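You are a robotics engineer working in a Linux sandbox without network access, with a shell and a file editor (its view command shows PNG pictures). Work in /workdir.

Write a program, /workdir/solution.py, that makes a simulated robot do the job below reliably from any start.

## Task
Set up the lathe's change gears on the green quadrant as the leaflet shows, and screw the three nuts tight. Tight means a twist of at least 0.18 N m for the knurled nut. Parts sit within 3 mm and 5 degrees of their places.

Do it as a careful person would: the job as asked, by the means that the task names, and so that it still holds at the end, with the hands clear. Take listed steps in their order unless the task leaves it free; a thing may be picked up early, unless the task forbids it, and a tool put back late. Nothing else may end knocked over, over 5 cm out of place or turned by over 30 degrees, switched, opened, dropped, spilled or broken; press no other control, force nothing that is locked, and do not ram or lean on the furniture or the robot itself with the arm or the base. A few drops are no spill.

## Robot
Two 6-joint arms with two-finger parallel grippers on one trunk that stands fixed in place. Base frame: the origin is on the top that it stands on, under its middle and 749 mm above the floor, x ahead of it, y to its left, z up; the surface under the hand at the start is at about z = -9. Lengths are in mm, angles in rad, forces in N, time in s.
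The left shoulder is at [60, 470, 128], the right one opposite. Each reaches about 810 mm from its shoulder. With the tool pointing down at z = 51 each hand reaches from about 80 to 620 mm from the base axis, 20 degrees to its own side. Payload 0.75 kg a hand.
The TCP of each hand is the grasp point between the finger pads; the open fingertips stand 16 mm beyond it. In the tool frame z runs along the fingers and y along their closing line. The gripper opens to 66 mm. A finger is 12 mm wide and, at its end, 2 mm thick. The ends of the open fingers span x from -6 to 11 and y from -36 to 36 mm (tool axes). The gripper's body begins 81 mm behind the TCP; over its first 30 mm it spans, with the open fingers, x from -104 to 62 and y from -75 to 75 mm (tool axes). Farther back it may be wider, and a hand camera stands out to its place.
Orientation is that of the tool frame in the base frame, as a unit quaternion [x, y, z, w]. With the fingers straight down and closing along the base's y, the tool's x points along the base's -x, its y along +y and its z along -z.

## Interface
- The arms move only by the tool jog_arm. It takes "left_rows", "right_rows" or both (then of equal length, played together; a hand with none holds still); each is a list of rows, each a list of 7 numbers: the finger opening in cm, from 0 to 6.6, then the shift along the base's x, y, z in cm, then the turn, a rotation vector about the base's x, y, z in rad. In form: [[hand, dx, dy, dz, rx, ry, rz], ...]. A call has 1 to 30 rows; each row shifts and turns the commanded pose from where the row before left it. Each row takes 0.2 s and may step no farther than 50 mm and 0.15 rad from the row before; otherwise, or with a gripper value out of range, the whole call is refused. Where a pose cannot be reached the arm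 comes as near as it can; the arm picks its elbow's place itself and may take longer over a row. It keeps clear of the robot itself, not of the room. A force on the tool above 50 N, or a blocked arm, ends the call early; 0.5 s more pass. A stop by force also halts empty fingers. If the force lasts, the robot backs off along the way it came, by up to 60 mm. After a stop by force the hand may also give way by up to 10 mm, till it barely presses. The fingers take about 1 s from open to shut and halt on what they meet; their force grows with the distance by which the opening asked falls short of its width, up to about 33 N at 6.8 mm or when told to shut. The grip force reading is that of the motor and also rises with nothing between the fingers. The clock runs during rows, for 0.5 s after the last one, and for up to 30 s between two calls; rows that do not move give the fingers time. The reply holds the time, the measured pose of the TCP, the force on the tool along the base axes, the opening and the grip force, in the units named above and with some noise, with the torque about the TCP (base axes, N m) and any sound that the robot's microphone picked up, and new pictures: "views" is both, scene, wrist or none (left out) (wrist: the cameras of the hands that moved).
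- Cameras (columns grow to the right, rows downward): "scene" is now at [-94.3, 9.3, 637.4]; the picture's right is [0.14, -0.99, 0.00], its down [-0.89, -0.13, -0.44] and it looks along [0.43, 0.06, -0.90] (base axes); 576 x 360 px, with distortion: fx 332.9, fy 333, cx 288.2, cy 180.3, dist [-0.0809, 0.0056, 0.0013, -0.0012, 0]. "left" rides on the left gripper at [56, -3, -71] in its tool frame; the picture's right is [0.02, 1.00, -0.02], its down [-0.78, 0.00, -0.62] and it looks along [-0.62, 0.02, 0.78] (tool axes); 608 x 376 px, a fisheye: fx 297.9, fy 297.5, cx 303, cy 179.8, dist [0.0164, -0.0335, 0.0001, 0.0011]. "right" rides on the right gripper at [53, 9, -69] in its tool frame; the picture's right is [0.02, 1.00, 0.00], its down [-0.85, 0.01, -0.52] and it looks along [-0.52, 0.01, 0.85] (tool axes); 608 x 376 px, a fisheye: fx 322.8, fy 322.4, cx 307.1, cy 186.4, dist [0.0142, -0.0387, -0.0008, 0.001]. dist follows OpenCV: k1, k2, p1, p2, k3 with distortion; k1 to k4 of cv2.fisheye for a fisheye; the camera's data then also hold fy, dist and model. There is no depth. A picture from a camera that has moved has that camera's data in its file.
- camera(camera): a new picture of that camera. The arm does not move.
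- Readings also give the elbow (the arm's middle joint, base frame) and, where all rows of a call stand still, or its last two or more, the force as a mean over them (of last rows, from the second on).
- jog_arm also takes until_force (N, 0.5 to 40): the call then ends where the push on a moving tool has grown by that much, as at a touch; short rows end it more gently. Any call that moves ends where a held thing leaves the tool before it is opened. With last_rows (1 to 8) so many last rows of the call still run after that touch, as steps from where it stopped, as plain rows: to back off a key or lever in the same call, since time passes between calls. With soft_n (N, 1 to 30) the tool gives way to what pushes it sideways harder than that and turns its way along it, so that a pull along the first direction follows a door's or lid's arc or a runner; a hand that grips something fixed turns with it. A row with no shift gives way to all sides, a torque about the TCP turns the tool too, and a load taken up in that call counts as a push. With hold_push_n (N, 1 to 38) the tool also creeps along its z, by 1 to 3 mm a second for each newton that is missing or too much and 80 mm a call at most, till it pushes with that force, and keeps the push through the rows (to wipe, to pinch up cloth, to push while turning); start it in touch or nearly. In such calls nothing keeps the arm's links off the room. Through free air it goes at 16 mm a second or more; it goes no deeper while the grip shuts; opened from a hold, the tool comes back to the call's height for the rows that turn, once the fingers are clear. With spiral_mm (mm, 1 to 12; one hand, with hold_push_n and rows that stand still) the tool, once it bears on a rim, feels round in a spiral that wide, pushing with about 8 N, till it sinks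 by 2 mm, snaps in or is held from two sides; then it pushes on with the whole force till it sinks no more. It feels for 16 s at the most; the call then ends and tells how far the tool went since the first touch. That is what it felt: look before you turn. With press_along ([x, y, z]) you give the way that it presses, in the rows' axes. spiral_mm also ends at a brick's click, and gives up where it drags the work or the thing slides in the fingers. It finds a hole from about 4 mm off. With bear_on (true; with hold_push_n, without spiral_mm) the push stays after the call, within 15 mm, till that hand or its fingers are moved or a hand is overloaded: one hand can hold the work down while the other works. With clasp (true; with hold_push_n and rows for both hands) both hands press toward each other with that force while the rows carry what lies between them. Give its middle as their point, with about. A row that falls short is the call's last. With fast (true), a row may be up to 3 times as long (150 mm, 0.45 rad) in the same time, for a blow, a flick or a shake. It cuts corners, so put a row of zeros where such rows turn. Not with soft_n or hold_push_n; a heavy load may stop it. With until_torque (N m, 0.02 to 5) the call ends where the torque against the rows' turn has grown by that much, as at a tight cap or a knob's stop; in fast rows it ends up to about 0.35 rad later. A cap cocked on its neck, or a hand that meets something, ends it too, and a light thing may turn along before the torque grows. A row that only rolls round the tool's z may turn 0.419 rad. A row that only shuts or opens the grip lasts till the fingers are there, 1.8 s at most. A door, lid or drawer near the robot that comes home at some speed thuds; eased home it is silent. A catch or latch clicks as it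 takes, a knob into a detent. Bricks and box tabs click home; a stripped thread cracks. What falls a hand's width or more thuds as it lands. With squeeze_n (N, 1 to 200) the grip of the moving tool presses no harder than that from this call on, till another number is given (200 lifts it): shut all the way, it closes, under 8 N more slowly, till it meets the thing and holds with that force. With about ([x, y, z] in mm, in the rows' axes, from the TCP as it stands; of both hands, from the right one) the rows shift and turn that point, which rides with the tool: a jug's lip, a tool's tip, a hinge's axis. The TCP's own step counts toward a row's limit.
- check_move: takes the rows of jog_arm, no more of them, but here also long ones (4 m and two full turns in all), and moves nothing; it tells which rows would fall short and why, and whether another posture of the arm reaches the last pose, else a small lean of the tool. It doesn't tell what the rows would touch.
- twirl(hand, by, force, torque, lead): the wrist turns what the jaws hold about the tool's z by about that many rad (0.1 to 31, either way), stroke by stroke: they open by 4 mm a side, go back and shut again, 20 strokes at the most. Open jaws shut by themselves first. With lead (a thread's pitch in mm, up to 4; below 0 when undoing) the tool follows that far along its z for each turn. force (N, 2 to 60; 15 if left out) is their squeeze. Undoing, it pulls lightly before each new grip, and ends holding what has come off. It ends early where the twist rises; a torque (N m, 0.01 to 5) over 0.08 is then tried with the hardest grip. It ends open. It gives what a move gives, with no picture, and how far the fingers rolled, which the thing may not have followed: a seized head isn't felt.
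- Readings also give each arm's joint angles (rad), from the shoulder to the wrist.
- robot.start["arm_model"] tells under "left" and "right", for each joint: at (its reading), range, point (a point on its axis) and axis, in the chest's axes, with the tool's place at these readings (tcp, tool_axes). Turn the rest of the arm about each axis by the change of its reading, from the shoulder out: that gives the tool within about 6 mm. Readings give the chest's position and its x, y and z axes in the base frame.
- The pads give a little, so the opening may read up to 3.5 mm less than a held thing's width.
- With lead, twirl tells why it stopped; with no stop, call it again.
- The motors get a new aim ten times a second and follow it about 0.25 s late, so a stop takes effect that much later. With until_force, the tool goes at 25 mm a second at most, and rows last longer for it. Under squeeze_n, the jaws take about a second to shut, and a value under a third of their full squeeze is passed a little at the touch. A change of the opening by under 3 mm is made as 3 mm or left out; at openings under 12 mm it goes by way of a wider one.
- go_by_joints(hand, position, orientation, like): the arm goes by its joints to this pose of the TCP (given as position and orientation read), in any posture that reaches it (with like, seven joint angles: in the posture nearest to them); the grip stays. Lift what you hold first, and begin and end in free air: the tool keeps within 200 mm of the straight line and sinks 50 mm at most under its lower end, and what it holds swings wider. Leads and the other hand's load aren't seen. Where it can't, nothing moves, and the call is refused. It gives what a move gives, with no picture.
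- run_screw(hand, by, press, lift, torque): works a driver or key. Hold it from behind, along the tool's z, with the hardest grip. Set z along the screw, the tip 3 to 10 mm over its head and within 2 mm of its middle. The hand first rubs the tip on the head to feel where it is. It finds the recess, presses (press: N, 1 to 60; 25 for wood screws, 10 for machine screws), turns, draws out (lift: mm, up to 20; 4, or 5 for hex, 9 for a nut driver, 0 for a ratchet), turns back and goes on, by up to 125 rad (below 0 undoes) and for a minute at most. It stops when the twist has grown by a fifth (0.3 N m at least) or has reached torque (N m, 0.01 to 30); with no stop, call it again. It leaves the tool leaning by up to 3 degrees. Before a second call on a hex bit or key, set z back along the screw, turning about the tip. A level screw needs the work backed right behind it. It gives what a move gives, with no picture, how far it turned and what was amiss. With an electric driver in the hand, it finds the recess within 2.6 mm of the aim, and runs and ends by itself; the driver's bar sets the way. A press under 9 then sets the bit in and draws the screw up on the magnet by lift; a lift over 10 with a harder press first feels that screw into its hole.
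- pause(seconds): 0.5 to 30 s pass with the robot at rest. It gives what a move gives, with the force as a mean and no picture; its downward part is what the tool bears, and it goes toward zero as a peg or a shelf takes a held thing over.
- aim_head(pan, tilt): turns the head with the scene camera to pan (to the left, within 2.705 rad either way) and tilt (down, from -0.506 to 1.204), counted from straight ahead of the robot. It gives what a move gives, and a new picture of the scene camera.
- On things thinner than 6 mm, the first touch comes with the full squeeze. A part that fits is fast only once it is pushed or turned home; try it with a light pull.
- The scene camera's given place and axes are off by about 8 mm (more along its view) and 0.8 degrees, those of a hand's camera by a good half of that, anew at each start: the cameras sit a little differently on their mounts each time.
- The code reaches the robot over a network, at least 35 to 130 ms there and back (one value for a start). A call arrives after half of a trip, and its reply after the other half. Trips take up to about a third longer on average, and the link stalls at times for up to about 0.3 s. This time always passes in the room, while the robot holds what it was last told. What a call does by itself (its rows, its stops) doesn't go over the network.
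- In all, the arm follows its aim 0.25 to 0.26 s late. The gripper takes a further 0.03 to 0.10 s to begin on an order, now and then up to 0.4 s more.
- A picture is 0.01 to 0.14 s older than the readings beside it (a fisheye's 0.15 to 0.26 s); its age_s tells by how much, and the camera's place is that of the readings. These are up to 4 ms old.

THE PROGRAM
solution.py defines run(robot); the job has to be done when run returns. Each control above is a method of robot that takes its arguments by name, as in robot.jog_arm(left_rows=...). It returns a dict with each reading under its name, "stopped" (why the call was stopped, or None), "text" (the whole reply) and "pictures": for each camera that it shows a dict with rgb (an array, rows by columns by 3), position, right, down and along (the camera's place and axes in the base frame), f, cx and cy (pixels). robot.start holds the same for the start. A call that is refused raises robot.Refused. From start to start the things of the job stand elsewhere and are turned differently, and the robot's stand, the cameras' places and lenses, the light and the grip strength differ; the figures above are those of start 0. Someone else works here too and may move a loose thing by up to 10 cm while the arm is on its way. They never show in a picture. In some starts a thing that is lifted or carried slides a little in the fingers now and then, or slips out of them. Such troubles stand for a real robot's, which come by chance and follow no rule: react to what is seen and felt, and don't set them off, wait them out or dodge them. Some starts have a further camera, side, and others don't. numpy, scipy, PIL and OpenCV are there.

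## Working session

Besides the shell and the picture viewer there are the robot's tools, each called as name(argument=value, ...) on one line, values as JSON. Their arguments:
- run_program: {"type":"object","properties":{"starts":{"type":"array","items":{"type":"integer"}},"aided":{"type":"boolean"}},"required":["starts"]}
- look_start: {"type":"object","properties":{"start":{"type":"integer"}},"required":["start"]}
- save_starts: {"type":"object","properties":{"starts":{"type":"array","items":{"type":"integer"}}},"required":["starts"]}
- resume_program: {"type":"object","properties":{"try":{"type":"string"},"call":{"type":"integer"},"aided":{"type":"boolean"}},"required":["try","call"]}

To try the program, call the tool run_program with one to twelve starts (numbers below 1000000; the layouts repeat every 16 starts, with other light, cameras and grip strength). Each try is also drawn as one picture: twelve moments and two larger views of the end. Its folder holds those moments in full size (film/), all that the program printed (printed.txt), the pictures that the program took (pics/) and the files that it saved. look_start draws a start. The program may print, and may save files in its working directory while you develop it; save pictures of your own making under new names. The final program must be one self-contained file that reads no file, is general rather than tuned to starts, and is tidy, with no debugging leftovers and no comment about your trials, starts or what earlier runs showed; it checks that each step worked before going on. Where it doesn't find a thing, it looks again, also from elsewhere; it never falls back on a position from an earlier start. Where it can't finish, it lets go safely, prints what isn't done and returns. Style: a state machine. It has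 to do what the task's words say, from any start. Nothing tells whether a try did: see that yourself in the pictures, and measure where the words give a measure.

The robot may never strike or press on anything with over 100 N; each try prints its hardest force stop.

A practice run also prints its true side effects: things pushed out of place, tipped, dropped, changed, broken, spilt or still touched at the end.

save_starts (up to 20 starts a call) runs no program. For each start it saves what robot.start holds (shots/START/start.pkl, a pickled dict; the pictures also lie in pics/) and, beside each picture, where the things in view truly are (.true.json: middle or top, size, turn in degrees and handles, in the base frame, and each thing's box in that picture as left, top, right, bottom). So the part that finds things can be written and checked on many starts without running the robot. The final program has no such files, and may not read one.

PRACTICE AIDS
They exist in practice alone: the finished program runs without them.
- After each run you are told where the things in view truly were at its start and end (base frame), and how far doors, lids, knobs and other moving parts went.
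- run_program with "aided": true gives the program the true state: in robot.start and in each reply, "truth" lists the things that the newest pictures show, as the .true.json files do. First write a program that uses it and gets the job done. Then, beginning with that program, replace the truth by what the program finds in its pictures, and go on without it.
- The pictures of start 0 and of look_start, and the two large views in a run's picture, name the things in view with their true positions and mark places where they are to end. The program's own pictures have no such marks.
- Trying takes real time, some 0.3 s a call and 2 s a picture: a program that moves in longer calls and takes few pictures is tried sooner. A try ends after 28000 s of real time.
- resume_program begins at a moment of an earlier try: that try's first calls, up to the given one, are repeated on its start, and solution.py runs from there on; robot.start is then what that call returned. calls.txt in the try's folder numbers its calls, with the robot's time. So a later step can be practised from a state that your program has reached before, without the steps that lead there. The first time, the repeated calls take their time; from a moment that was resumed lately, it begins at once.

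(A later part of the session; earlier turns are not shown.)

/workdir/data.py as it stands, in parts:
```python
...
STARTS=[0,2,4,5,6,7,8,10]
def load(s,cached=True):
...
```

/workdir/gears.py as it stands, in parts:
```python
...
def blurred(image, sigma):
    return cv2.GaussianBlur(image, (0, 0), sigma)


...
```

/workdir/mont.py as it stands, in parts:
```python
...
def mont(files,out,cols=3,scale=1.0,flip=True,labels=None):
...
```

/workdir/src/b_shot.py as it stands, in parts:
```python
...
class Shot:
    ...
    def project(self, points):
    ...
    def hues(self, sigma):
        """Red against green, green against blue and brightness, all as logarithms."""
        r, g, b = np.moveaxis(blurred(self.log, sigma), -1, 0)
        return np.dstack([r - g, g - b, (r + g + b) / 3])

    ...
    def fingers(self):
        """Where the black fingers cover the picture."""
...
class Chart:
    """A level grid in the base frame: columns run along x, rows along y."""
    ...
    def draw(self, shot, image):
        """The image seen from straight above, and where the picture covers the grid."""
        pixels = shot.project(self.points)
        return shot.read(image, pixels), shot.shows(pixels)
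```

```bash
cd /workdir && cat src/e_calib.py data.py t_cal.py probe_survey.py dev.py
```

```text
# ---------------------------------------------------------------- calibration on the bench's grain

def bare_wood(shot):
    """Where a picture shows the bench top itself."""
    hues = shot.hues(1.0)
    if shot.arm:
        free = ~shot.fingers()
        sample = hues[:140][free[:140]]
    else:
        free = np.ones(hues.shape[:2], bool)
        sample = Chart((60, -330), (420, 330), 0, 5).draw(shot, hues)[0].reshape(-1, 3)
    wood = (np.abs(hues - np.median(sample, axis=0)) < (0.09, 0.17, 0.6)).all(-1) & free
    wood = cv2.morphologyEx(wood.astype(np.uint8), cv2.MORPH_CLOSE, disc(1))
    return cv2.erode(wood, disc(3 if shot.arm else 1)), free.astype(np.uint8)


def grain(shot, usable, chart):
    """The bench's markings seen from above, and where they are known."""
    grey = blurred(shot.log.mean(-1), 0.7 * chart.step if shot.arm else 0.4)
    drawn, known = chart.draw(shot, np.dstack([grey, usable.astype(np.float32)]))
    steep = length(chart.points[..., :2] - shot.eye[:2]) < 1.4 * (shot.eye[2] - chart.z)
    known = (known & steep & (drawn[..., 1] > 0.9)).astype(np.float32)
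    fine, broad = (blurred(drawn[..., 0] * known, s) / (blurred(known, s) + 1e-4) for s in (0.9, 4.0))
    return np.clip(fine - broad, -0.15, 0.15) * known, known


def find_marks(reference, marks, view, half, reach):
    """Where the marks of a reference chart lie in another one: their numbers and cells."""
    image, known = view
    whole = cv2.blur(known, (2 * half + 1,) * 2) > 0.9
    numbers, cells, wide = [], [], half + reach
    image = np.pad(image, wide)
    for number, (x, y) in enumerate(marks):
        if not whole[y, x]:
            continue
        patch = reference[y - half:y + half + 1, x - half:x + half + 1]
        score = cv2.matchTemplate(image[y:y + 2 * wide + 1, x:x + 2 * wide + 1], patch, cv2.TM_CCOEFF_NORMED)
        _, best, _, (i, j) = cv2.minMaxLoc(score)
        if best > (0.5 if reach > half else 0.7) and 0 < min(i, j) and max(i, j) < 2 * reach:
            numbers.append(number)
            cells.append((x + i - reach + peak_offset(score[j, i - 1:i + 2]),
                          y + j - reach + peak_offset(score[j - 1:j + 2, i])))
    return np.array(numbers, int), np.reshape(cells, (-1, 2))


class Calibration:
    """Finds the arms' errors, the scene camera's pose and the bench's height: those with which
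    all pictures put the bench's markings in the same places."""

    SCENE_SPREAD = np.r_[8, 8, 10, 0.014, 0.014, 0.014]
    SHOT_SPREAD = np.r_[0.25, 0.25, 0.25, 0.001, 0.001, 0.001]
    PASSES = ((2.5, 20), (2.0, 6), (1.0, 6), (1.0, 3))

    def __init__(self, arms, scene, shots, bench):
        self.arms, self.shots, self.bench = arms, [scene] + shots, bench
        self.first_bench = bench
        self.spread = np.concatenate([[10], *(arm.SPREAD for arm in arms), self.SCENE_SPREAD,
                                      np.tile(self.SHOT_SPREAD, len(shots))])
        self.values = np.zeros(len(self.spread))
        self.shared = len(self.spread) - 6 * len(self.shots)

    def apply(self, values):
        values = values * self.spread
        self.bench = self.first_bench + values[0]
        for arm, errors in zip(self.arms, np.split(values[1:self.shared], len(self.arms))):
            arm.errors = errors
        for shot, own in zip(self.shots, values[self.shared:].reshape(-1, 6)):
            shot.pose = nudged(shot.arm.camera_pose(shot) if shot.arm else shot.told, own)
        return np.array([shifted(shot.pose, -self.bench * UP) for shot in self.shots])

    def influence(self):
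        """How each unknown moves each camera against the bench."""
        base, columns = self.apply(self.values), []
        for k in range(self.shared):
            moved = self.apply(self.values + 0.01 * np.eye(len(self.values))[k])
            columns.append(np.concatenate([difference(a, b) for a, b in zip(moved, base)]) / 0.01)
        return np.hstack([np.array(columns).T, np.diag(self.spread[self.shared:])])

    def sightings(self, masks, step, reach):
        chart, half = Chart((-20, -480), (540, 480), self.bench, step), 10
        rough = step > 1
        views = [grain(shot, mask[rough], chart) for shot, mask in zip(self.shots, masks)]
        sources = views[:1] if rough else views[1:]
        count = sum(known for _, known in sources)
        reference = sum(image for image, _ in sources) / np.maximum(count, 1)
        covered = (count > (0 if rough else 1)).astype(np.uint8)
        covered = cv2.erode(covered, np.ones((2 * half + 1,) * 2), borderValue=0)
        corners = cv2.goodFeaturesToTrack(reference, 500, 0.001, 7 if rough else 10, mask=covered, blockSize=7)
        if corners is None:
            raise Setback("the bench shows no markings")
        marks = corners[:, 0].astype(int)
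        shots, numbers, rays = [], [], []
        for k, (shot, view) in enumerate(zip(self.shots, views)):
            found, cells = find_marks(reference, marks, view, half, reach)
            shots.append(np.full(len(found), k))
            numbers.append(found)
            rays.append((chart.place(cells) - shot.eye) @ shot.pose[:3, :3])
        return np.concatenate(shots), np.concatenate(numbers), np.vstack(rays)

    def adjust(self, shots, marks, rays, tolerances):
        """Robust least squares; each mark lies at the weighted mean of its sightings."""
        count, rows = len(self.shots), np.arange(len(shots))
        trust = np.where(shots == 0, 5.0 if tolerances[-1] > 1 else 0.2, 1.0)
        weight = trust
        for tolerance in tolerances:
            influence, poses = self.influence(), self.apply(self.values)[shots]
            way = np.einsum("nij,nj->ni", poses[:, :3, :3], rays)
            way *= -poses[:, 2, 3:] / way[:, 2:]
            slide = np.eye(3)[:2] - (way[:, :2] / way[:, 2:])[:, :, None] * UP
            swing = slide @ np.cross(np.eye(3), way[:, None, :]).transpose(0, 2, 1)
            slope = np.zeros((len(rows), count, 2, 6))
            slope[rows, shots] = np.concatenate([slide, swing], -1)
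            table = np.concatenate([slope.transpose(0, 2, 1, 3).reshape(len(rows), 2, -1),
                                    (poses[:, :2, 3] + way[:, :2])[:, :, None]], -1)
            sums = np.zeros((marks.max() + 1,) + table.shape[1:])
            np.add.at(sums, marks, table * weight[:, None, None])
            table -= sums[marks] / np.bincount(marks, weight)[marks, None, None]
            miss = length(table[:, :, -1])
            weight = trust / (1 + (miss / tolerance) ** 2 * np.minimum(trust, 1)) ** 2
            table = (table * np.sqrt(weight)[:, None, None] / tolerance).reshape(2 * len(rows), -1)
            normal = influence.T @ (table[:, :-1].T @ table)
            self.values -= np.linalg.solve(normal[:, :-1] @ influence + np.eye(len(self.values)),
                                           normal[:, -1] + self.values)
        self.apply(self.values)
        shared = np.bincount(marks)[marks] > 2
        return np.bincount(shots[shared & (miss < 0.6)], minlength=count)

    def solve(self):
        """Fits everything; returns how many markings agree in each hand picture."""
        masks = [bare_wood(shot) for shot in self.shots]
        for step, reach in self.PASSES:
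            tolerances = np.geomspace(0.6 * step * reach, 1.2 * step if step > 1 else 0.5, 4 + reach // 2)
            agreed = self.adjust(*self.sightings(masks, step, reach), tolerances)
        return agreed[1:]


from gears import *
import pickle,time,os
from mont import mont
np.set_printoptions(precision=2,suppress=True,linewidth=220)
STARTS=[0,2,4,5,6,7,8,10]
def load(s,cached=True):
    L=pickle.load(open(f'/workdir/runs/005_start{s}/log.pkl','rb'))
    arms={h:ArmModel(L[0],h) for h in('left','right')}; shots=[]
    c=f'/workdir/cal{s}.pkl'; cached=cached and os.path.exists(c)
    if cached:
        D=pickle.load(open(c,'rb'))
        for h in arms: arms[h].errors=D[h]
    for r in L:
        h=r.get('hand')
        if h and h in r['pictures']:
            a=arms[h]; a.joints=np.array(r[h+'_joint angles'])[a.MOVING]; a.width=r[h+'_gripper_width']
            sh=Shot(r['pictures'][h],a); sh.tag=r['tag']; sh.thing=r.get('thing'); sh.hand=h; shots.append(sh)
    heads=[r for r in L if r.get('tag')=='head']; scene=Shot(heads[1]['pictures']['scene']); scene.truth=heads[1]['truth']; scene.far=Shot(heads[0]['pictures']['scene'])
    if cached:
        scene.pose=D['scene']; scene.bench=D['bench']
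        for sh,P in zip([x for x in shots if x.tag=='cal'],D['poses']): sh.pose=P
    return arms,scene,shots
from data import *
import sys
for s in map(int,sys.argv[1:]):
    arms,scene,shots=load(s,False); cal=[x for x in shots if x.tag=='cal']; t=time.time()
    C=Calibration(list(arms.values()),scene,cal,-5.); n=C.solve()
    own=(C.values*C.spread)[C.shared:].reshape(-1,6)*[1,1,1,1e3,1e3,1e3]
    print(s,'t %.0f bench %.1f'%(time.time()-t,C.bench),scene.truth[0]['foot_top_z'][0],n,'own',own[1:].std(0))
    for h,a in arms.items(): print('    ',np.round(a.errors*np.r_[[1e3]*10,1,1,1,1e3,1e3,1e3],1).tolist())
    pickle.dump(dict({h:a.errors for h,a in arms.items()},scene=scene.pose,bench=C.bench,poses=[x.pose for x in cal]),open(f'cal{s}.pkl','wb'))
import sys; sys.path.insert(0,'/workdir')
from dev import *
def facing(y,p=0,r=0): return Rz(y)@Ry(p)@Rx(r)@DOWN
def run(robot):
    g=Rig(robot); rs=np.random.RandomState(int(robot.start['left_position'][0]*10))
    for h in g.cmd: g.cmd[h]=T(DOWN,g.cmd[h][:3,3]+[0,0,3])
    def go(h,G,**kw):
        K=g.kin[h]; sh=K.pt[0]; sg=1 if h=='left' else -1
        def sol(G):
            az=np.arctan2(*(G[:2,3]-sh[:2])[::-1]); yaw=np.arctan2(-G[1,0],-G[0,0])
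            return K.ik(G,[-sg*az,.2,1.4,0,1.3,sg*((yaw-az+np.pi)%(2*np.pi)-np.pi)])
        q,ok=sol(G)
        if not ok or q[2]<.45: return None
        q0,_=sol(g.cmd[h]); n=int(max(np.abs(q-q0).max()/.09,np.linalg.norm(G[:3,3]-g.cmd[h][:3,3])/30))+2
        Gs=[K.fk(q0+(q-q0)*t) for t in np.linspace(0,1,n+1)[1:]]
        for A in Gs: A[2,3]=max(A[2,3],min(G[2,3],g.cmd[h][2,3]))
        S=Gs[::-3][::-1]; rows=[[6.6,*map(float,(b[:3,3]-a[:3,3])/10),*map(float,rv(b[:3,:3]@a[:3,:3].T))] for a,b in zip([g.cmd[h]]+S,S)]
        t=robot.check_move(**{h+'_rows':rows})['text']
        if 'would fall short' in t: notes.append(f'{h} {np.round(G[:3,3])} {t}'); return None
        return g.path(h,Gs+[G]*2,**kw)
    notes=[]
    park=lambda sg:T(DOWN,[280,470*sg,260])
    go('right',park(-1)); go('left',park(1))
    for pan,tilt in[(0,0.72),(0,1.15)]:
        r=robot.aim_head(pan=pan,tilt=tilt); g.log.append(dict(r,tag='head'))
    p=r['pictures']['scene']; truth=r['truth']
    gx,gy=np.meshgrid(np.arange(120,420,2.),np.arange(-300,300,2.)); X=np.dstack([gx,gy,gx*0+24])
    u=proj(p,ap(inv(cam(p)),X)).astype(np.float32); o=np.log(cv2.remap(p['rgb'],u,None,1)+10.)
    Q=X.reshape(-1,3)[cv2.GaussianBlur(o[...,0]-o[...,1],(0,0),20).argmin()]+[0,0,10]
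    ray=np.array([-np.sin(.38),0,np.cos(.38)])
    def look(h,X,da,d,pitch=0,roll=0,**kw):
        sh=g.kin[h].pt[0]; X=np.array(X,float); az=np.arctan2(X[1]-sh[1],X[0]-sh[0])
        R=facing(az+da,pitch,roll); P=X-R@(ray*d+[53,0,-70])+[0,0,6]
        for k in range(8):
            r=go(h,T(R,P-k*15*np.array([np.cos(az),np.sin(az),0])),**kw)
            if r: return r
    for h,sg in(('left',1),('right',-1)):
        for X,da,d,pi,ro in [((330,260*sg,0),-.5,260,.1,.2),((240,220*sg,0),1.1,250,.3,0),((140,200*sg,0),.1,240,-.15,-.25),((250,170*sg,0),-1.4,230,.3,0),(Q,-1.1,200,0,.25),(Q,-.4,175,0,0),(Q,0,220,-.3,0),(Q,.3,180,.15,-.3),(Q,1.1,185,0,0),((270,130*sg,0),2.2,230,.2,0)]:
            look(h,X,da*sg,d,pi,ro*sg,views='wrist',tag='cal')
        mine=[t for t in truth if t['size'][2]<28 and t['size'][1]<65 and 'carton' not in t['name'] and (t['centre'][1]+.1)*sg>0]
        mine.sort(key=lambda t:t['centre'][0])
        for t in mine:
            da=-sg*rs.uniform(.2,.9) if t['centre'][0]>330 else rs.uniform(-.3,.9)*sg
            look(h,t['centre'],da,225,views='wrist',tag='far '+t['name']) and g.log[-1].update(thing=t)
            if np.hypot(*(np.array(t['centre'])-Q)[:2]*[1,.7])>115 and t['centre'][0]<420:
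                G=g.cmd[h].copy(); H=G.copy(); H[:3,3]=np.array(t['centre'])+G[:3,0]*12+[0,0,60]
                if go(h,H,views='wrist',tag='near '+t['name']): g.log[-1].update(thing=t); go(h,G)
        if rs.rand()<.3:
            G=T(facing(-1.57*sg),[260,0,150]); go(h,G); K=g.kin[h]; q0=K.ik(G,joints(g.r,h))[0]
            A=np.array([12,25,25,25,12,12])*1e-3
            for k in [*range(0,10),*range(10,-10,-1),*range(-10,11)]:
                g.path(h,[K.fk(q0+A*k/10)],tag='sweep')
        go(h,park(sg))
    g.save(); open('notes.txt','w').write('\n'.join(notes))
import numpy as np, pickle, cv2
from scipy.spatial.transform import Rotation as Ro
DOWN=np.diag([-1.,1,-1])
def rot(v): return Ro.from_rotvec(v).as_matrix()
def rv(R): return Ro.from_matrix(R).as_rotvec()
Rx=lambda a:rot([a,0,0]); Ry=lambda a:rot([0,a,0]); Rz=lambda a:rot([0,0,a])
def T(R=np.eye(3),p=(0,0,0)):
    M=np.eye(4); M[:3,:3]=R; M[:3,3]=p; return M
def inv(M): return T(M[:3,:3].T,-M[:3,:3].T@M[:3,3])
def ortho(R):
    u,_,v=np.linalg.svd(R); return u@v
def tool(r,h): return T(Ro.from_quat(r[h+'_orientation']).as_matrix(),r[h+'_position'])
def cam(p): return T(ortho(np.array([p['right'],p['down'],p['along']]).T),p['position'])
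J=[0,1,3,4,5,6]
def joints(r,h): return np.array(r[h+'_joint angles'])[J]
class Kin:
    def __init__(s,start,h):
        m=start['arm_model'][h]; c=np.array(start['chest position'])
        s.q0=np.array(m['at'])[J]; s.pt=np.array(m['point'])[J]+c
        a=np.array(m['axis'])[J]; s.ax=a/np.linalg.norm(a,axis=1)[:,None]
        s.rng=np.array(m['range'])[J]
        s.T0=T(ortho(np.array(m['tool_axes']).T),np.array(m['tcp'])+c)
    def fk(s,q,full=False):
        M=np.eye(4); P=[];A=[]
        for i in range(6):
            P.append(M[:3,:3]@s.pt[i]+M[:3,3]);A.append(M[:3,:3]@s.ax[i])
            R=cv2.Rodrigues(s.ax[i]*(q[i]-s.q0[i]))[0]
            M=M@T(R,s.pt[i]-R@s.pt[i])
        M=M@s.T0
        return (M,np.array(P),np.array(A)) if full else M
    def jac(s,q):
        M,P,A=s.fk(q,True)
        return M,np.vstack([np.cross(A,M[:3,3]-P).T,A.T])
    def ik(s,G,q):
        q=np.array(q,float)
        for i in range(60):
            M,Jc=s.jac(q)
            e=np.r_[G[:3,3]-M[:3,3],rv(G[:3,:3]@M[:3,:3].T)]
            W=np.r_[1,1,1,200,200,200]
            if np.abs(e*W).max()<0.01: return q,True
            A=Jc*W[:,None]
            d=np.linalg.solve(A.T@A+25*np.eye(6),A.T@(e*W))
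            q=np.clip(q+d*min(1,0.3/np.abs(d).max()),s.rng[:,0],s.rng[:,1])
        return q,np.abs(e*W).max()<0.5
def proj(p,X):
    "camera-frame points -> pixels"
    X=np.asarray(X,float); k=p['dist']
    if p['model']=='fisheye':
        r=np.hypot(X[...,0],X[...,1]); th=np.arctan2(r,X[...,2]); t2=th*th
        g=th*(1+t2*(k[0]+t2*(k[1]+t2*(k[2]+t2*k[3]))))/np.maximum(r,1e-9)
        x,y=X[...,0]*g,X[...,1]*g
        bad=th>1.25
    else:
        z=np.maximum(X[...,2],1e-6); a,b=X[...,0]/z,X[...,1]/z; r2=a*a+b*b
        g=1+r2*(k[0]+r2*(k[1]+r2*k[4]))
        x=a*g+2*k[2]*a*b+k[3]*(r2+2*a*a); y=b*g+k[2]*(r2+2*b*b)+2*k[3]*a*b
        bad=r2>2.6
    u=np.stack([p['f']*x+p['cx'],p['fy']*y+p['cy']],-1); u[bad]=-1e4
    return u
def unproj(p,u):
    u=np.asarray(u,float); k=p['dist']
    x=(u[...,0]-p['cx'])/p['f']; y=(u[...,1]-p['cy'])/p['fy']
    if p['model']=='fisheye':
        rd=np.hypot(x,y); th=rd.copy()
        for _ in range(12):
            t2=th*th; th=np.minimum(rd/(1+t2*(k[0]+t2*(k[1]+t2*(k[2]+t2*k[3])))),1.45)
        g=np.sin(th)/np.maximum(rd,1e-9)
        return np.stack([x*g,y*g,np.cos(th)],-1)
    a,b=x.copy(),y.copy()
    for _ in range(15):
        r2=a*a+b*b; g=1+r2*(k[0]+r2*(k[1]+r2*k[4]))
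        a,b=(x-2*k[2]*a*b-k[3]*(r2+2*a*a))/g,(y-k[2]*(r2+2*b*b)-2*k[3]*a*b)/g
    d=np.stack([a,b,np.ones_like(a)],-1); return d/np.linalg.norm(d,axis=-1,keepdims=True)
def ap(M,X): return np.asarray(X)@M[:3,:3].T+M[:3,3]
class Rig:
    def __init__(s,robot):
        s.robot=robot; s.r=robot.start; s.log=[dict(robot.start)]
        s.kin={h:Kin(robot.start,h) for h in('left','right')}
        s.cmd={h:tool(s.r,h) for h in('left','right')}; s.w={'left':6.6,'right':6.6}
    def path(s,h,Gs,w=None,tag='',step=35,**kw):
        if w is not None: s.w[h]=w
        rows=[]; C=s.cmd[h]
        for G in Gs:
            d=G[:3,3]-C[:3,3]; v=rv(G[:3,:3]@C[:3,:3].T)
            n=int(max(1,np.ceil(np.linalg.norm(d)/step),np.ceil(np.linalg.norm(v)/0.13)))
            rows+=[[float(x) for x in [s.w[h],*(d/n/10),*(v/n)]]]*n; C=G
        while len(rows)>30:
            s.robot.jog_arm(**{h+'_rows':rows[:30]}); rows=rows[30:]
        s.r=s.robot.jog_arm(**{h+'_rows':rows},**kw); s.cmd[h]=C
        s.log.append(dict(s.r,cmd=C,hand=h,tag=tag))
        return s.r
    def go(s,h,G,still=2,**kw):
        q,ok=s.kin[h].ik(G,joints(s.r,h))
        if not ok or q[2]<0.2: print('skip',h,G[:3,3]); return None
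        return s.path(h,[G]*(1+still),**kw)
    def save(s): pickle.dump(s.log,open('log.pkl','wb'))
```

```bash
cd /workdir && export OMP_NUM_THREADS=1 OPENBLAS_NUM_THREADS=1 && sed -i "s/scene.truth\[0\]\['foot_top_z'\]\[0\]/scene.truth and scene.truth[0]['foot_top_z'][0]/" t_cal.py && (python3 t_cal.py 6 7 > a.txt & python3 t_cal.py 8 10 > b.txt; wait; cat a.txt b.txt)
```

```text
6 t 14 bench -4.3 [] [156 150  82 149 110  84  81  88 119 113 162 154 103 144  91  65  68  78 115 165] own [0.17 0.24 0.31 1.35 0.58 0.64]
     [-17.3, -19.5, -0.3, 31.8, 22.6, 36.5, 2.3, 7.7, 0.2, -7.9, -1.8, -1.7, 2.1, 7.1, 8.2, 5.4]
     [-20.2, -10.4, -2.1, 84.4, -15.1, -13.6, 3.5, 2.5, -4.4, 0.8, 1.1, 4.2, -1.8, -1.0, -4.9, -2.6]
7 t 14 bench -4.0 -4.0 [ 96  93  68  81  42  35  35  57  19  78 153 131  95  91  31  35  36  43  35 122] own [0.13 0.12 0.11 0.45 0.46 0.73]
     [15.4, 17.3, 1.4, -94.5, 62.1, 92.5, -4.3, -2.3, -2.3, 0.4, -3.3, -3.1, -2.0, 1.4, -2.1, -1.6]
     [11.3, 3.8, -2.3, 15.5, -6.8, -6.1, -0.8, -3.1, -0.6, 0.3, 3.8, 3.8, 4.0, -0.9, -0.1, -0.5]
8 t 14 bench -2.4 [] [121 108  76 118  65  67  61  49  76 121 126 126  94  99  60  49  35  48  60 115] own [0.09 0.07 0.08 0.28 0.49 0.68]
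     [-8.8, 1.5, -7.7, 39.7, -33.3, -40.2, -0.2, -3.9, -1.6, -1.9, 5.3, 0.9, -5.6, 4.3, -3.0, -2.8]
     [-4.3, -2.1, -4.7, -11.8, -15.6, 6.6, 0.4, -0.3, 1.9, -1.4, 0.9, -1.0, -7.7, -4.8, 0.4, 0.8]
10 t 14 bench -1.5 -3.0 [144 132 112 134  77  72  73  81  77 158 118 121  94 148  91  64  72  98  77 130] own [0.07 0.1  0.12 0.41 0.43 1.17]
     [23.5, 3.4, -5.3, -17.6, -47.7, 58.2, 1.4, -2.3, -0.1, -1.7, 0.2, 2.5, -14.9, -5.3, -2.1, -2.3]
     [-30.6, -6.7, -0.5, 38.1, 26.1, -21.8, 1.3, 3.0, -4.1, -2.3, 0.1, 0.7, 3.5, -14.7, 0.6, 1.0]
```

View /workdir/start0/pics/000_scene.png

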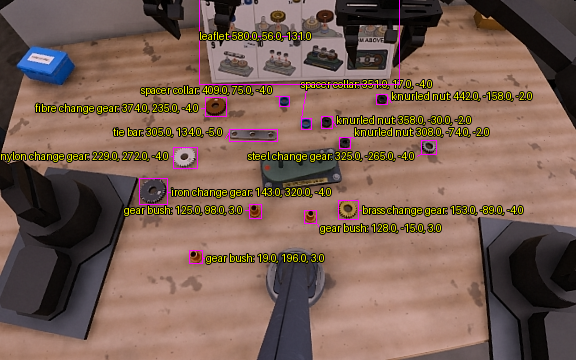

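```bash
cd /workdir && export OMP_NUM_THREADS=1 && cat mont.py && cat > t1.py <<'E'
from data import *
ims=[]
for s in (0,4,6,8):
    arms,scene,shots=load(s); cal=[x for x in shots if x.tag=='cal']
    ims+=[cal[5].rgb,cal[18].rgb]
mont(ims,'view/a.png',2,1.3,flip=False)
E
python3 t1.py
```

```text
import sys,cv2,numpy as np,os
def mont(files,out,cols=3,scale=1.0,flip=True,labels=None):
    ims=[]
    for i,f in enumerate(files):
        im=cv2.imread(f) if isinstance(f,str) else f
        if flip and isinstance(f,str) and ('left' in f or 'right' in f): im=im[::-1,::-1].copy()
        if scale!=1: im=cv2.resize(im,None,fx=scale,fy=scale,interpolation=cv2.INTER_CUBIC)
        im=np.ascontiguousarray(im)
        lab=labels[i] if labels else (os.path.basename(f) if isinstance(f,str) else '')
        cv2.putText(im,lab,(4,14),0,0.45,(0,255,255),1)
        ims.append(im)
    H=max(i.shape[0] for i in ims);W=max(i.shape[1] for i in ims)
    rows=(len(ims)+cols-1)//cols
    M=np.zeros((rows*H,cols*W,3),np.uint8)
    for k,im in enumerate(ims):
        M[k//cols*H:k//cols*H+im.shape[0],k%cols*W:k%cols*W+im.shape[1]]=im
    cv2.imwrite(out,M)
if __name__=='__main__':
    mont(sys.argv[4:],sys.argv[1],int(sys.argv[2]),float(sys.argv[3]))
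```

View /workdir/view/a.png

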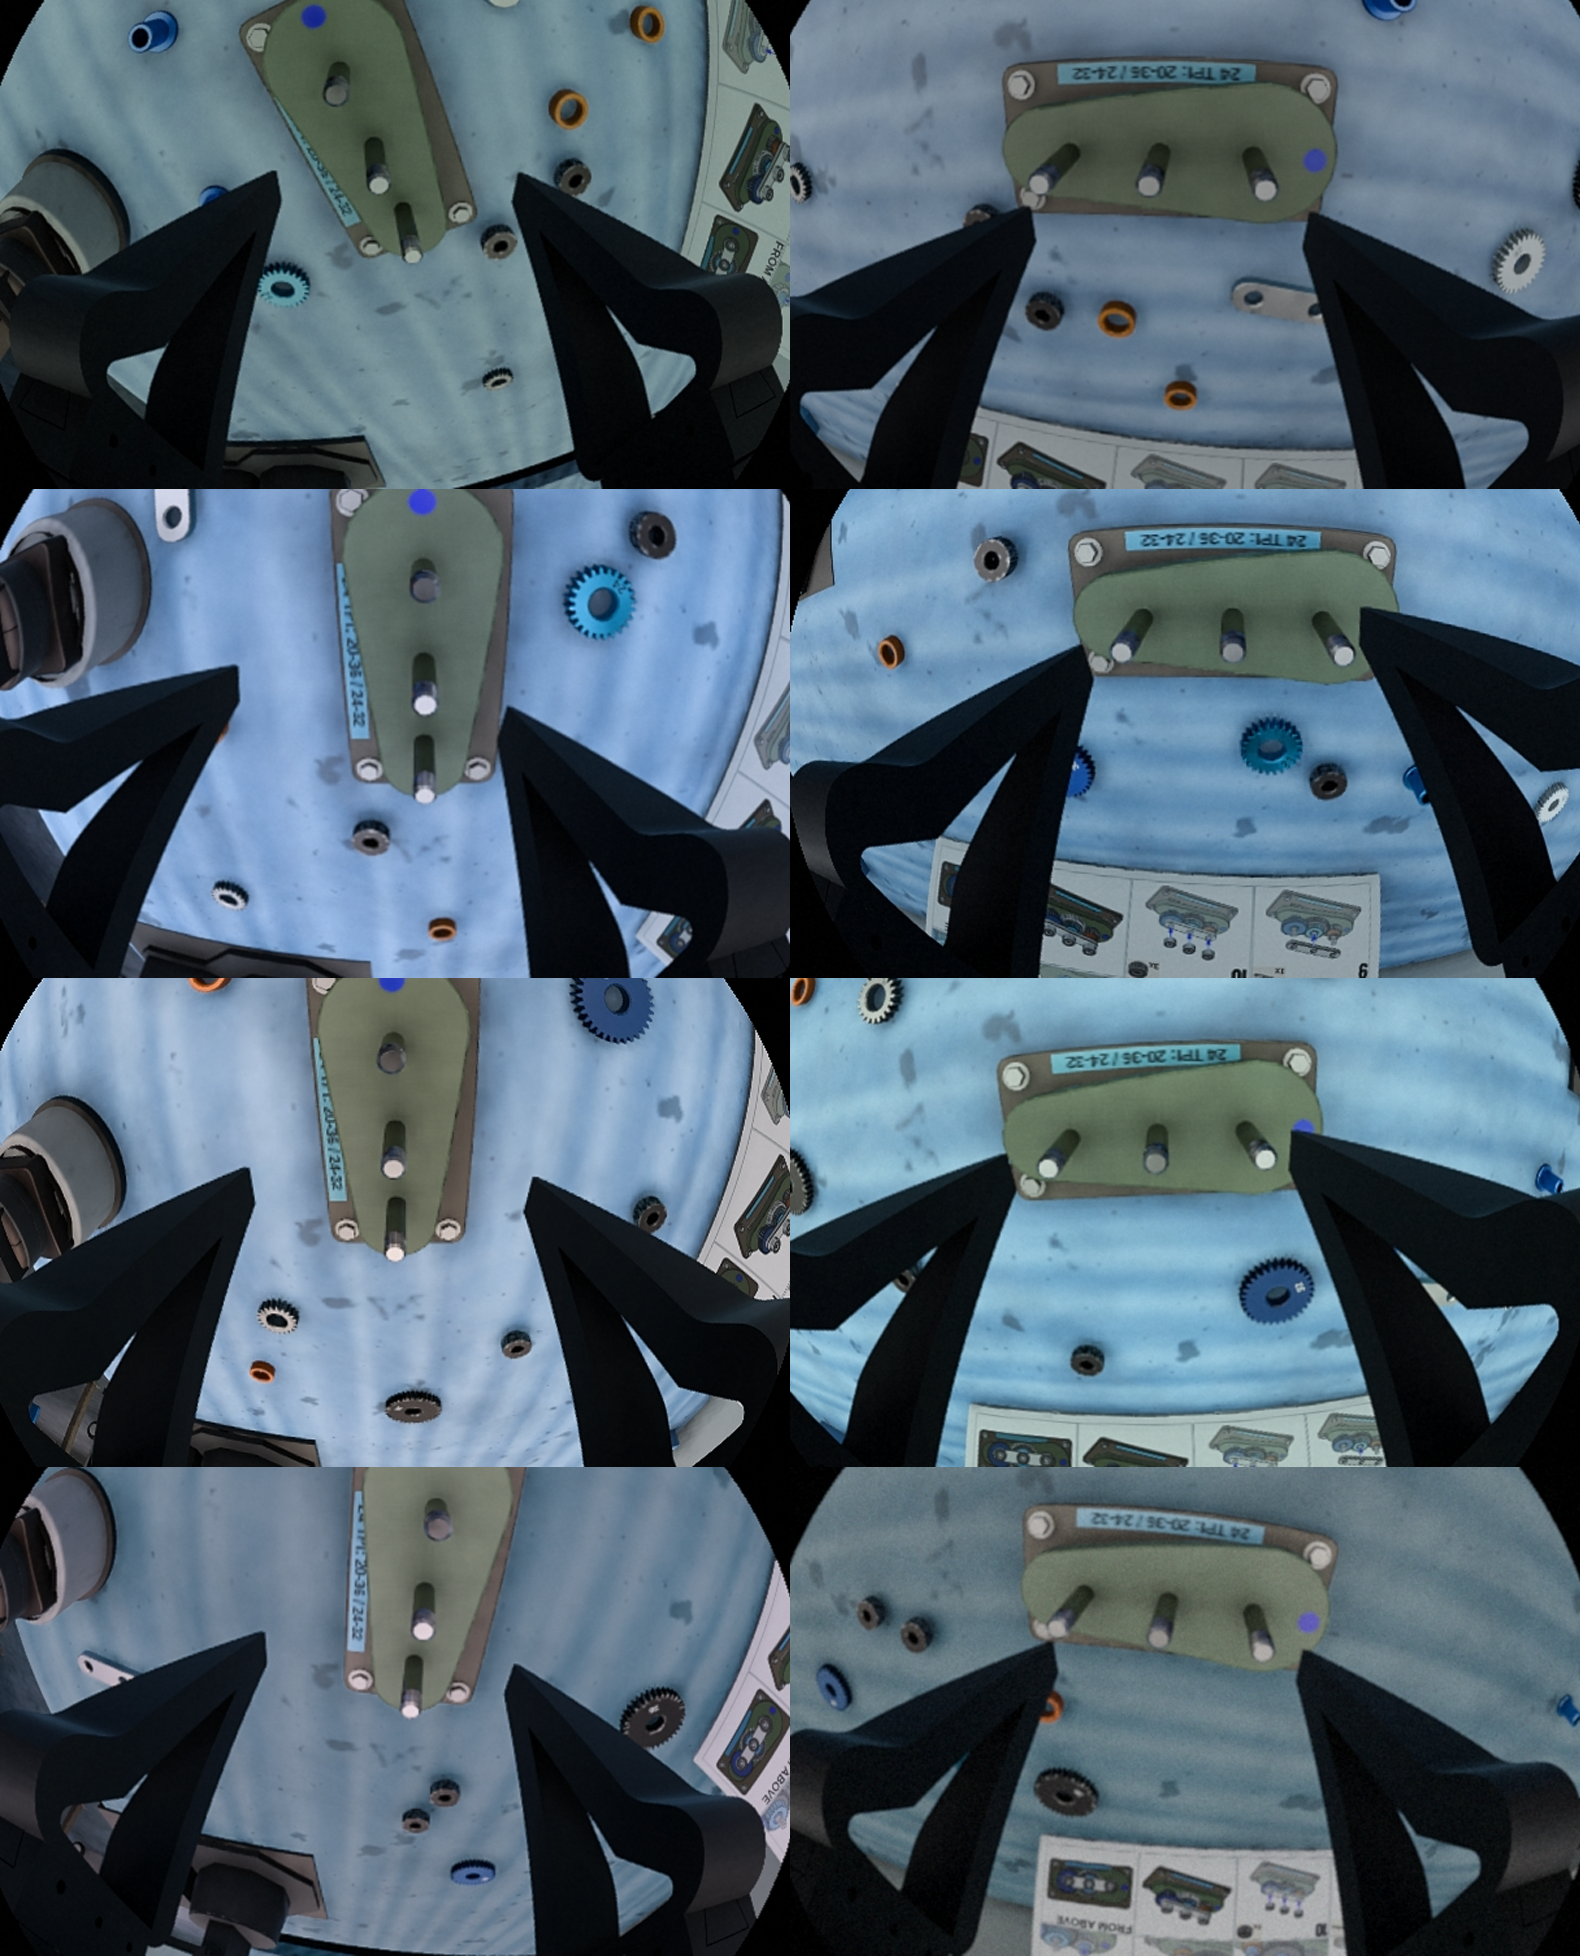

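```bash
cd /workdir && export OMP_NUM_THREADS=1 OPENBLAS_NUM_THREADS=1 && cat >> data.py <<'E'
def show(ims,out='view/a.png',cols=2,scale=1.0,labels=None):
    mont([np.ascontiguousarray(np.clip(i,0,255).astype(np.uint8)[...,::-1]) if i.ndim==3 else np.dstack([np.clip(i,0,255).astype(np.uint8)]*3) for i in ims],out,cols,scale,False,labels)
E
cat > t1.py <<'E'
from data import *
import warnings; warnings.simplefilter('ignore')
ims=[]
for s in (0,4):
    arms,scene,shots=load(s); cal=[x for x in shots if x.tag=='cal']; cal=cal[4:9]+cal[14:19]
    ch=Chart((120,-300),(420,300),scene.bench+30,2); h,_=ch.draw(scene,scene.hues(.5))
    Q=ch.points.reshape(-1,3)[blurred(h[...,0],20).argmin()]
    sc={0:.986,4:1.05}[s]
    for z in (8,30,72):
        ch=Chart(Q[:2]-[70,110],Q[:2]+[70,110],scene.bench+z*sc,.3); A=[]
        for sh in cal:
            d,k=ch.draw(sh,np.dstack([sh.rgb.astype(np.float32),sh.fingers().astype(np.float32)])); d[~k|(d[...,3]>0)]=np.nan; A.append(d[...,:3])
        ims.append(np.nan_to_num(np.nanmedian(A,0))*1.3)
show(ims,cols=3)
E
python3 t1.py
```

```text
(no output)
```

View /workdir/view/a.png

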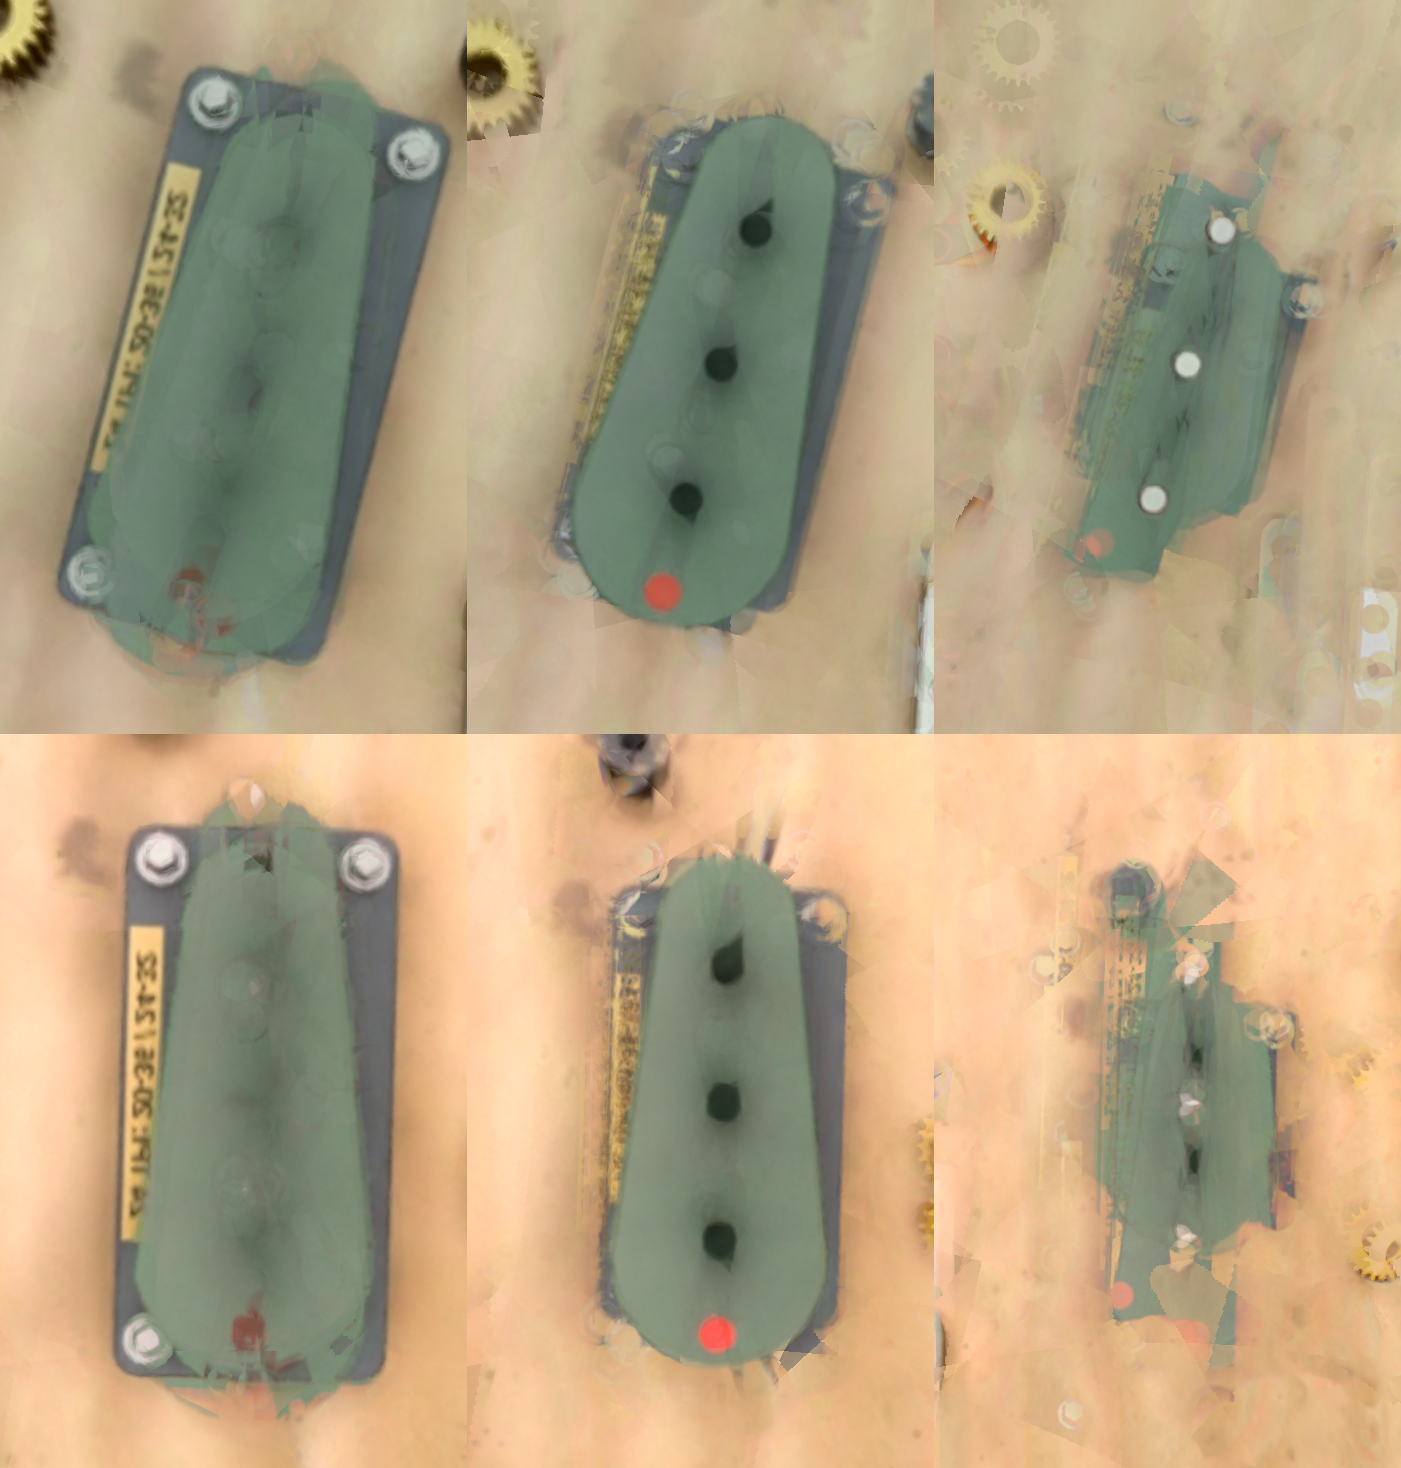

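```bash
cd /workdir && export OMP_NUM_THREADS=1 OPENBLAS_NUM_THREADS=1 && cat > t1.py <<'E'
from data import *
by={}
for s in STARTS:
    arms,scene,shots=load(s)
    print(s,{t['name']:t['size'] for t in scene.truth if 'iron' in t['name'] or 'bar' in t['name']},len(shots))
    for sh in shots:
        if sh.tag.startswith('near'):
            u=sh.project(np.array(sh.thing['centre'],float))
            by.setdefault(sh.thing['name'],[]).append(cv2.getRectSubPix(sh.rgb,(150,150),tuple(map(float,u))))
print({k:len(v) for k,v in by.items()})
ims=[]
for k,v in by.items():
    v=v[::max(1,len(v)//3)][:3]; ims+=v+[v[0]*0]*(3-len(v))
show(ims,cols=6,scale=1.8)
print(scene.truth[0])
E
python3 t1.py
```

```text
0 {'iron change gear': [56.0, 56.0, 10.0], 'tie bar': [111.0, 22.0, 8.0]} 43
2 {'iron change gear': [61.0, 61.0, 11.0], 'tie bar': [120.0, 24.0, 9.0]} 43
4 {'iron change gear': [56.0, 56.0, 10.0], 'tie bar': [110.0, 22.0, 8.0]} 46
5 {'iron change gear': [53.0, 53.0, 9.0], 'tie bar': [105.0, 21.0, 7.0]} 44
6 {} 20
7 {'iron change gear': [54.0, 54.0, 10.0], 'tie bar': [107.0, 21.0, 8.0]} 43
8 {} 20
10 {'iron change gear': [55.0, 55.0, 10.0], 'tie bar': [109.0, 21.0, 8.0]} 44
{'gear bush': 14, 'iron change gear': 4, 'nylon change gear': 4, 'fibre change gear': 6, 'spacer collar': 8, 'brass change gear': 3, 'steel change gear': 6, 'knurled nut': 12, 'tie bar': 3}
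{'name': 'steel change gear', 'centre': [375.0, 128.0, 2.0], 'size': [32.0, 32.0, 10.0], 'yaw': 120.0, 'tilt': 0, 'foot_top_z': [-3.0, 7.0]}
```

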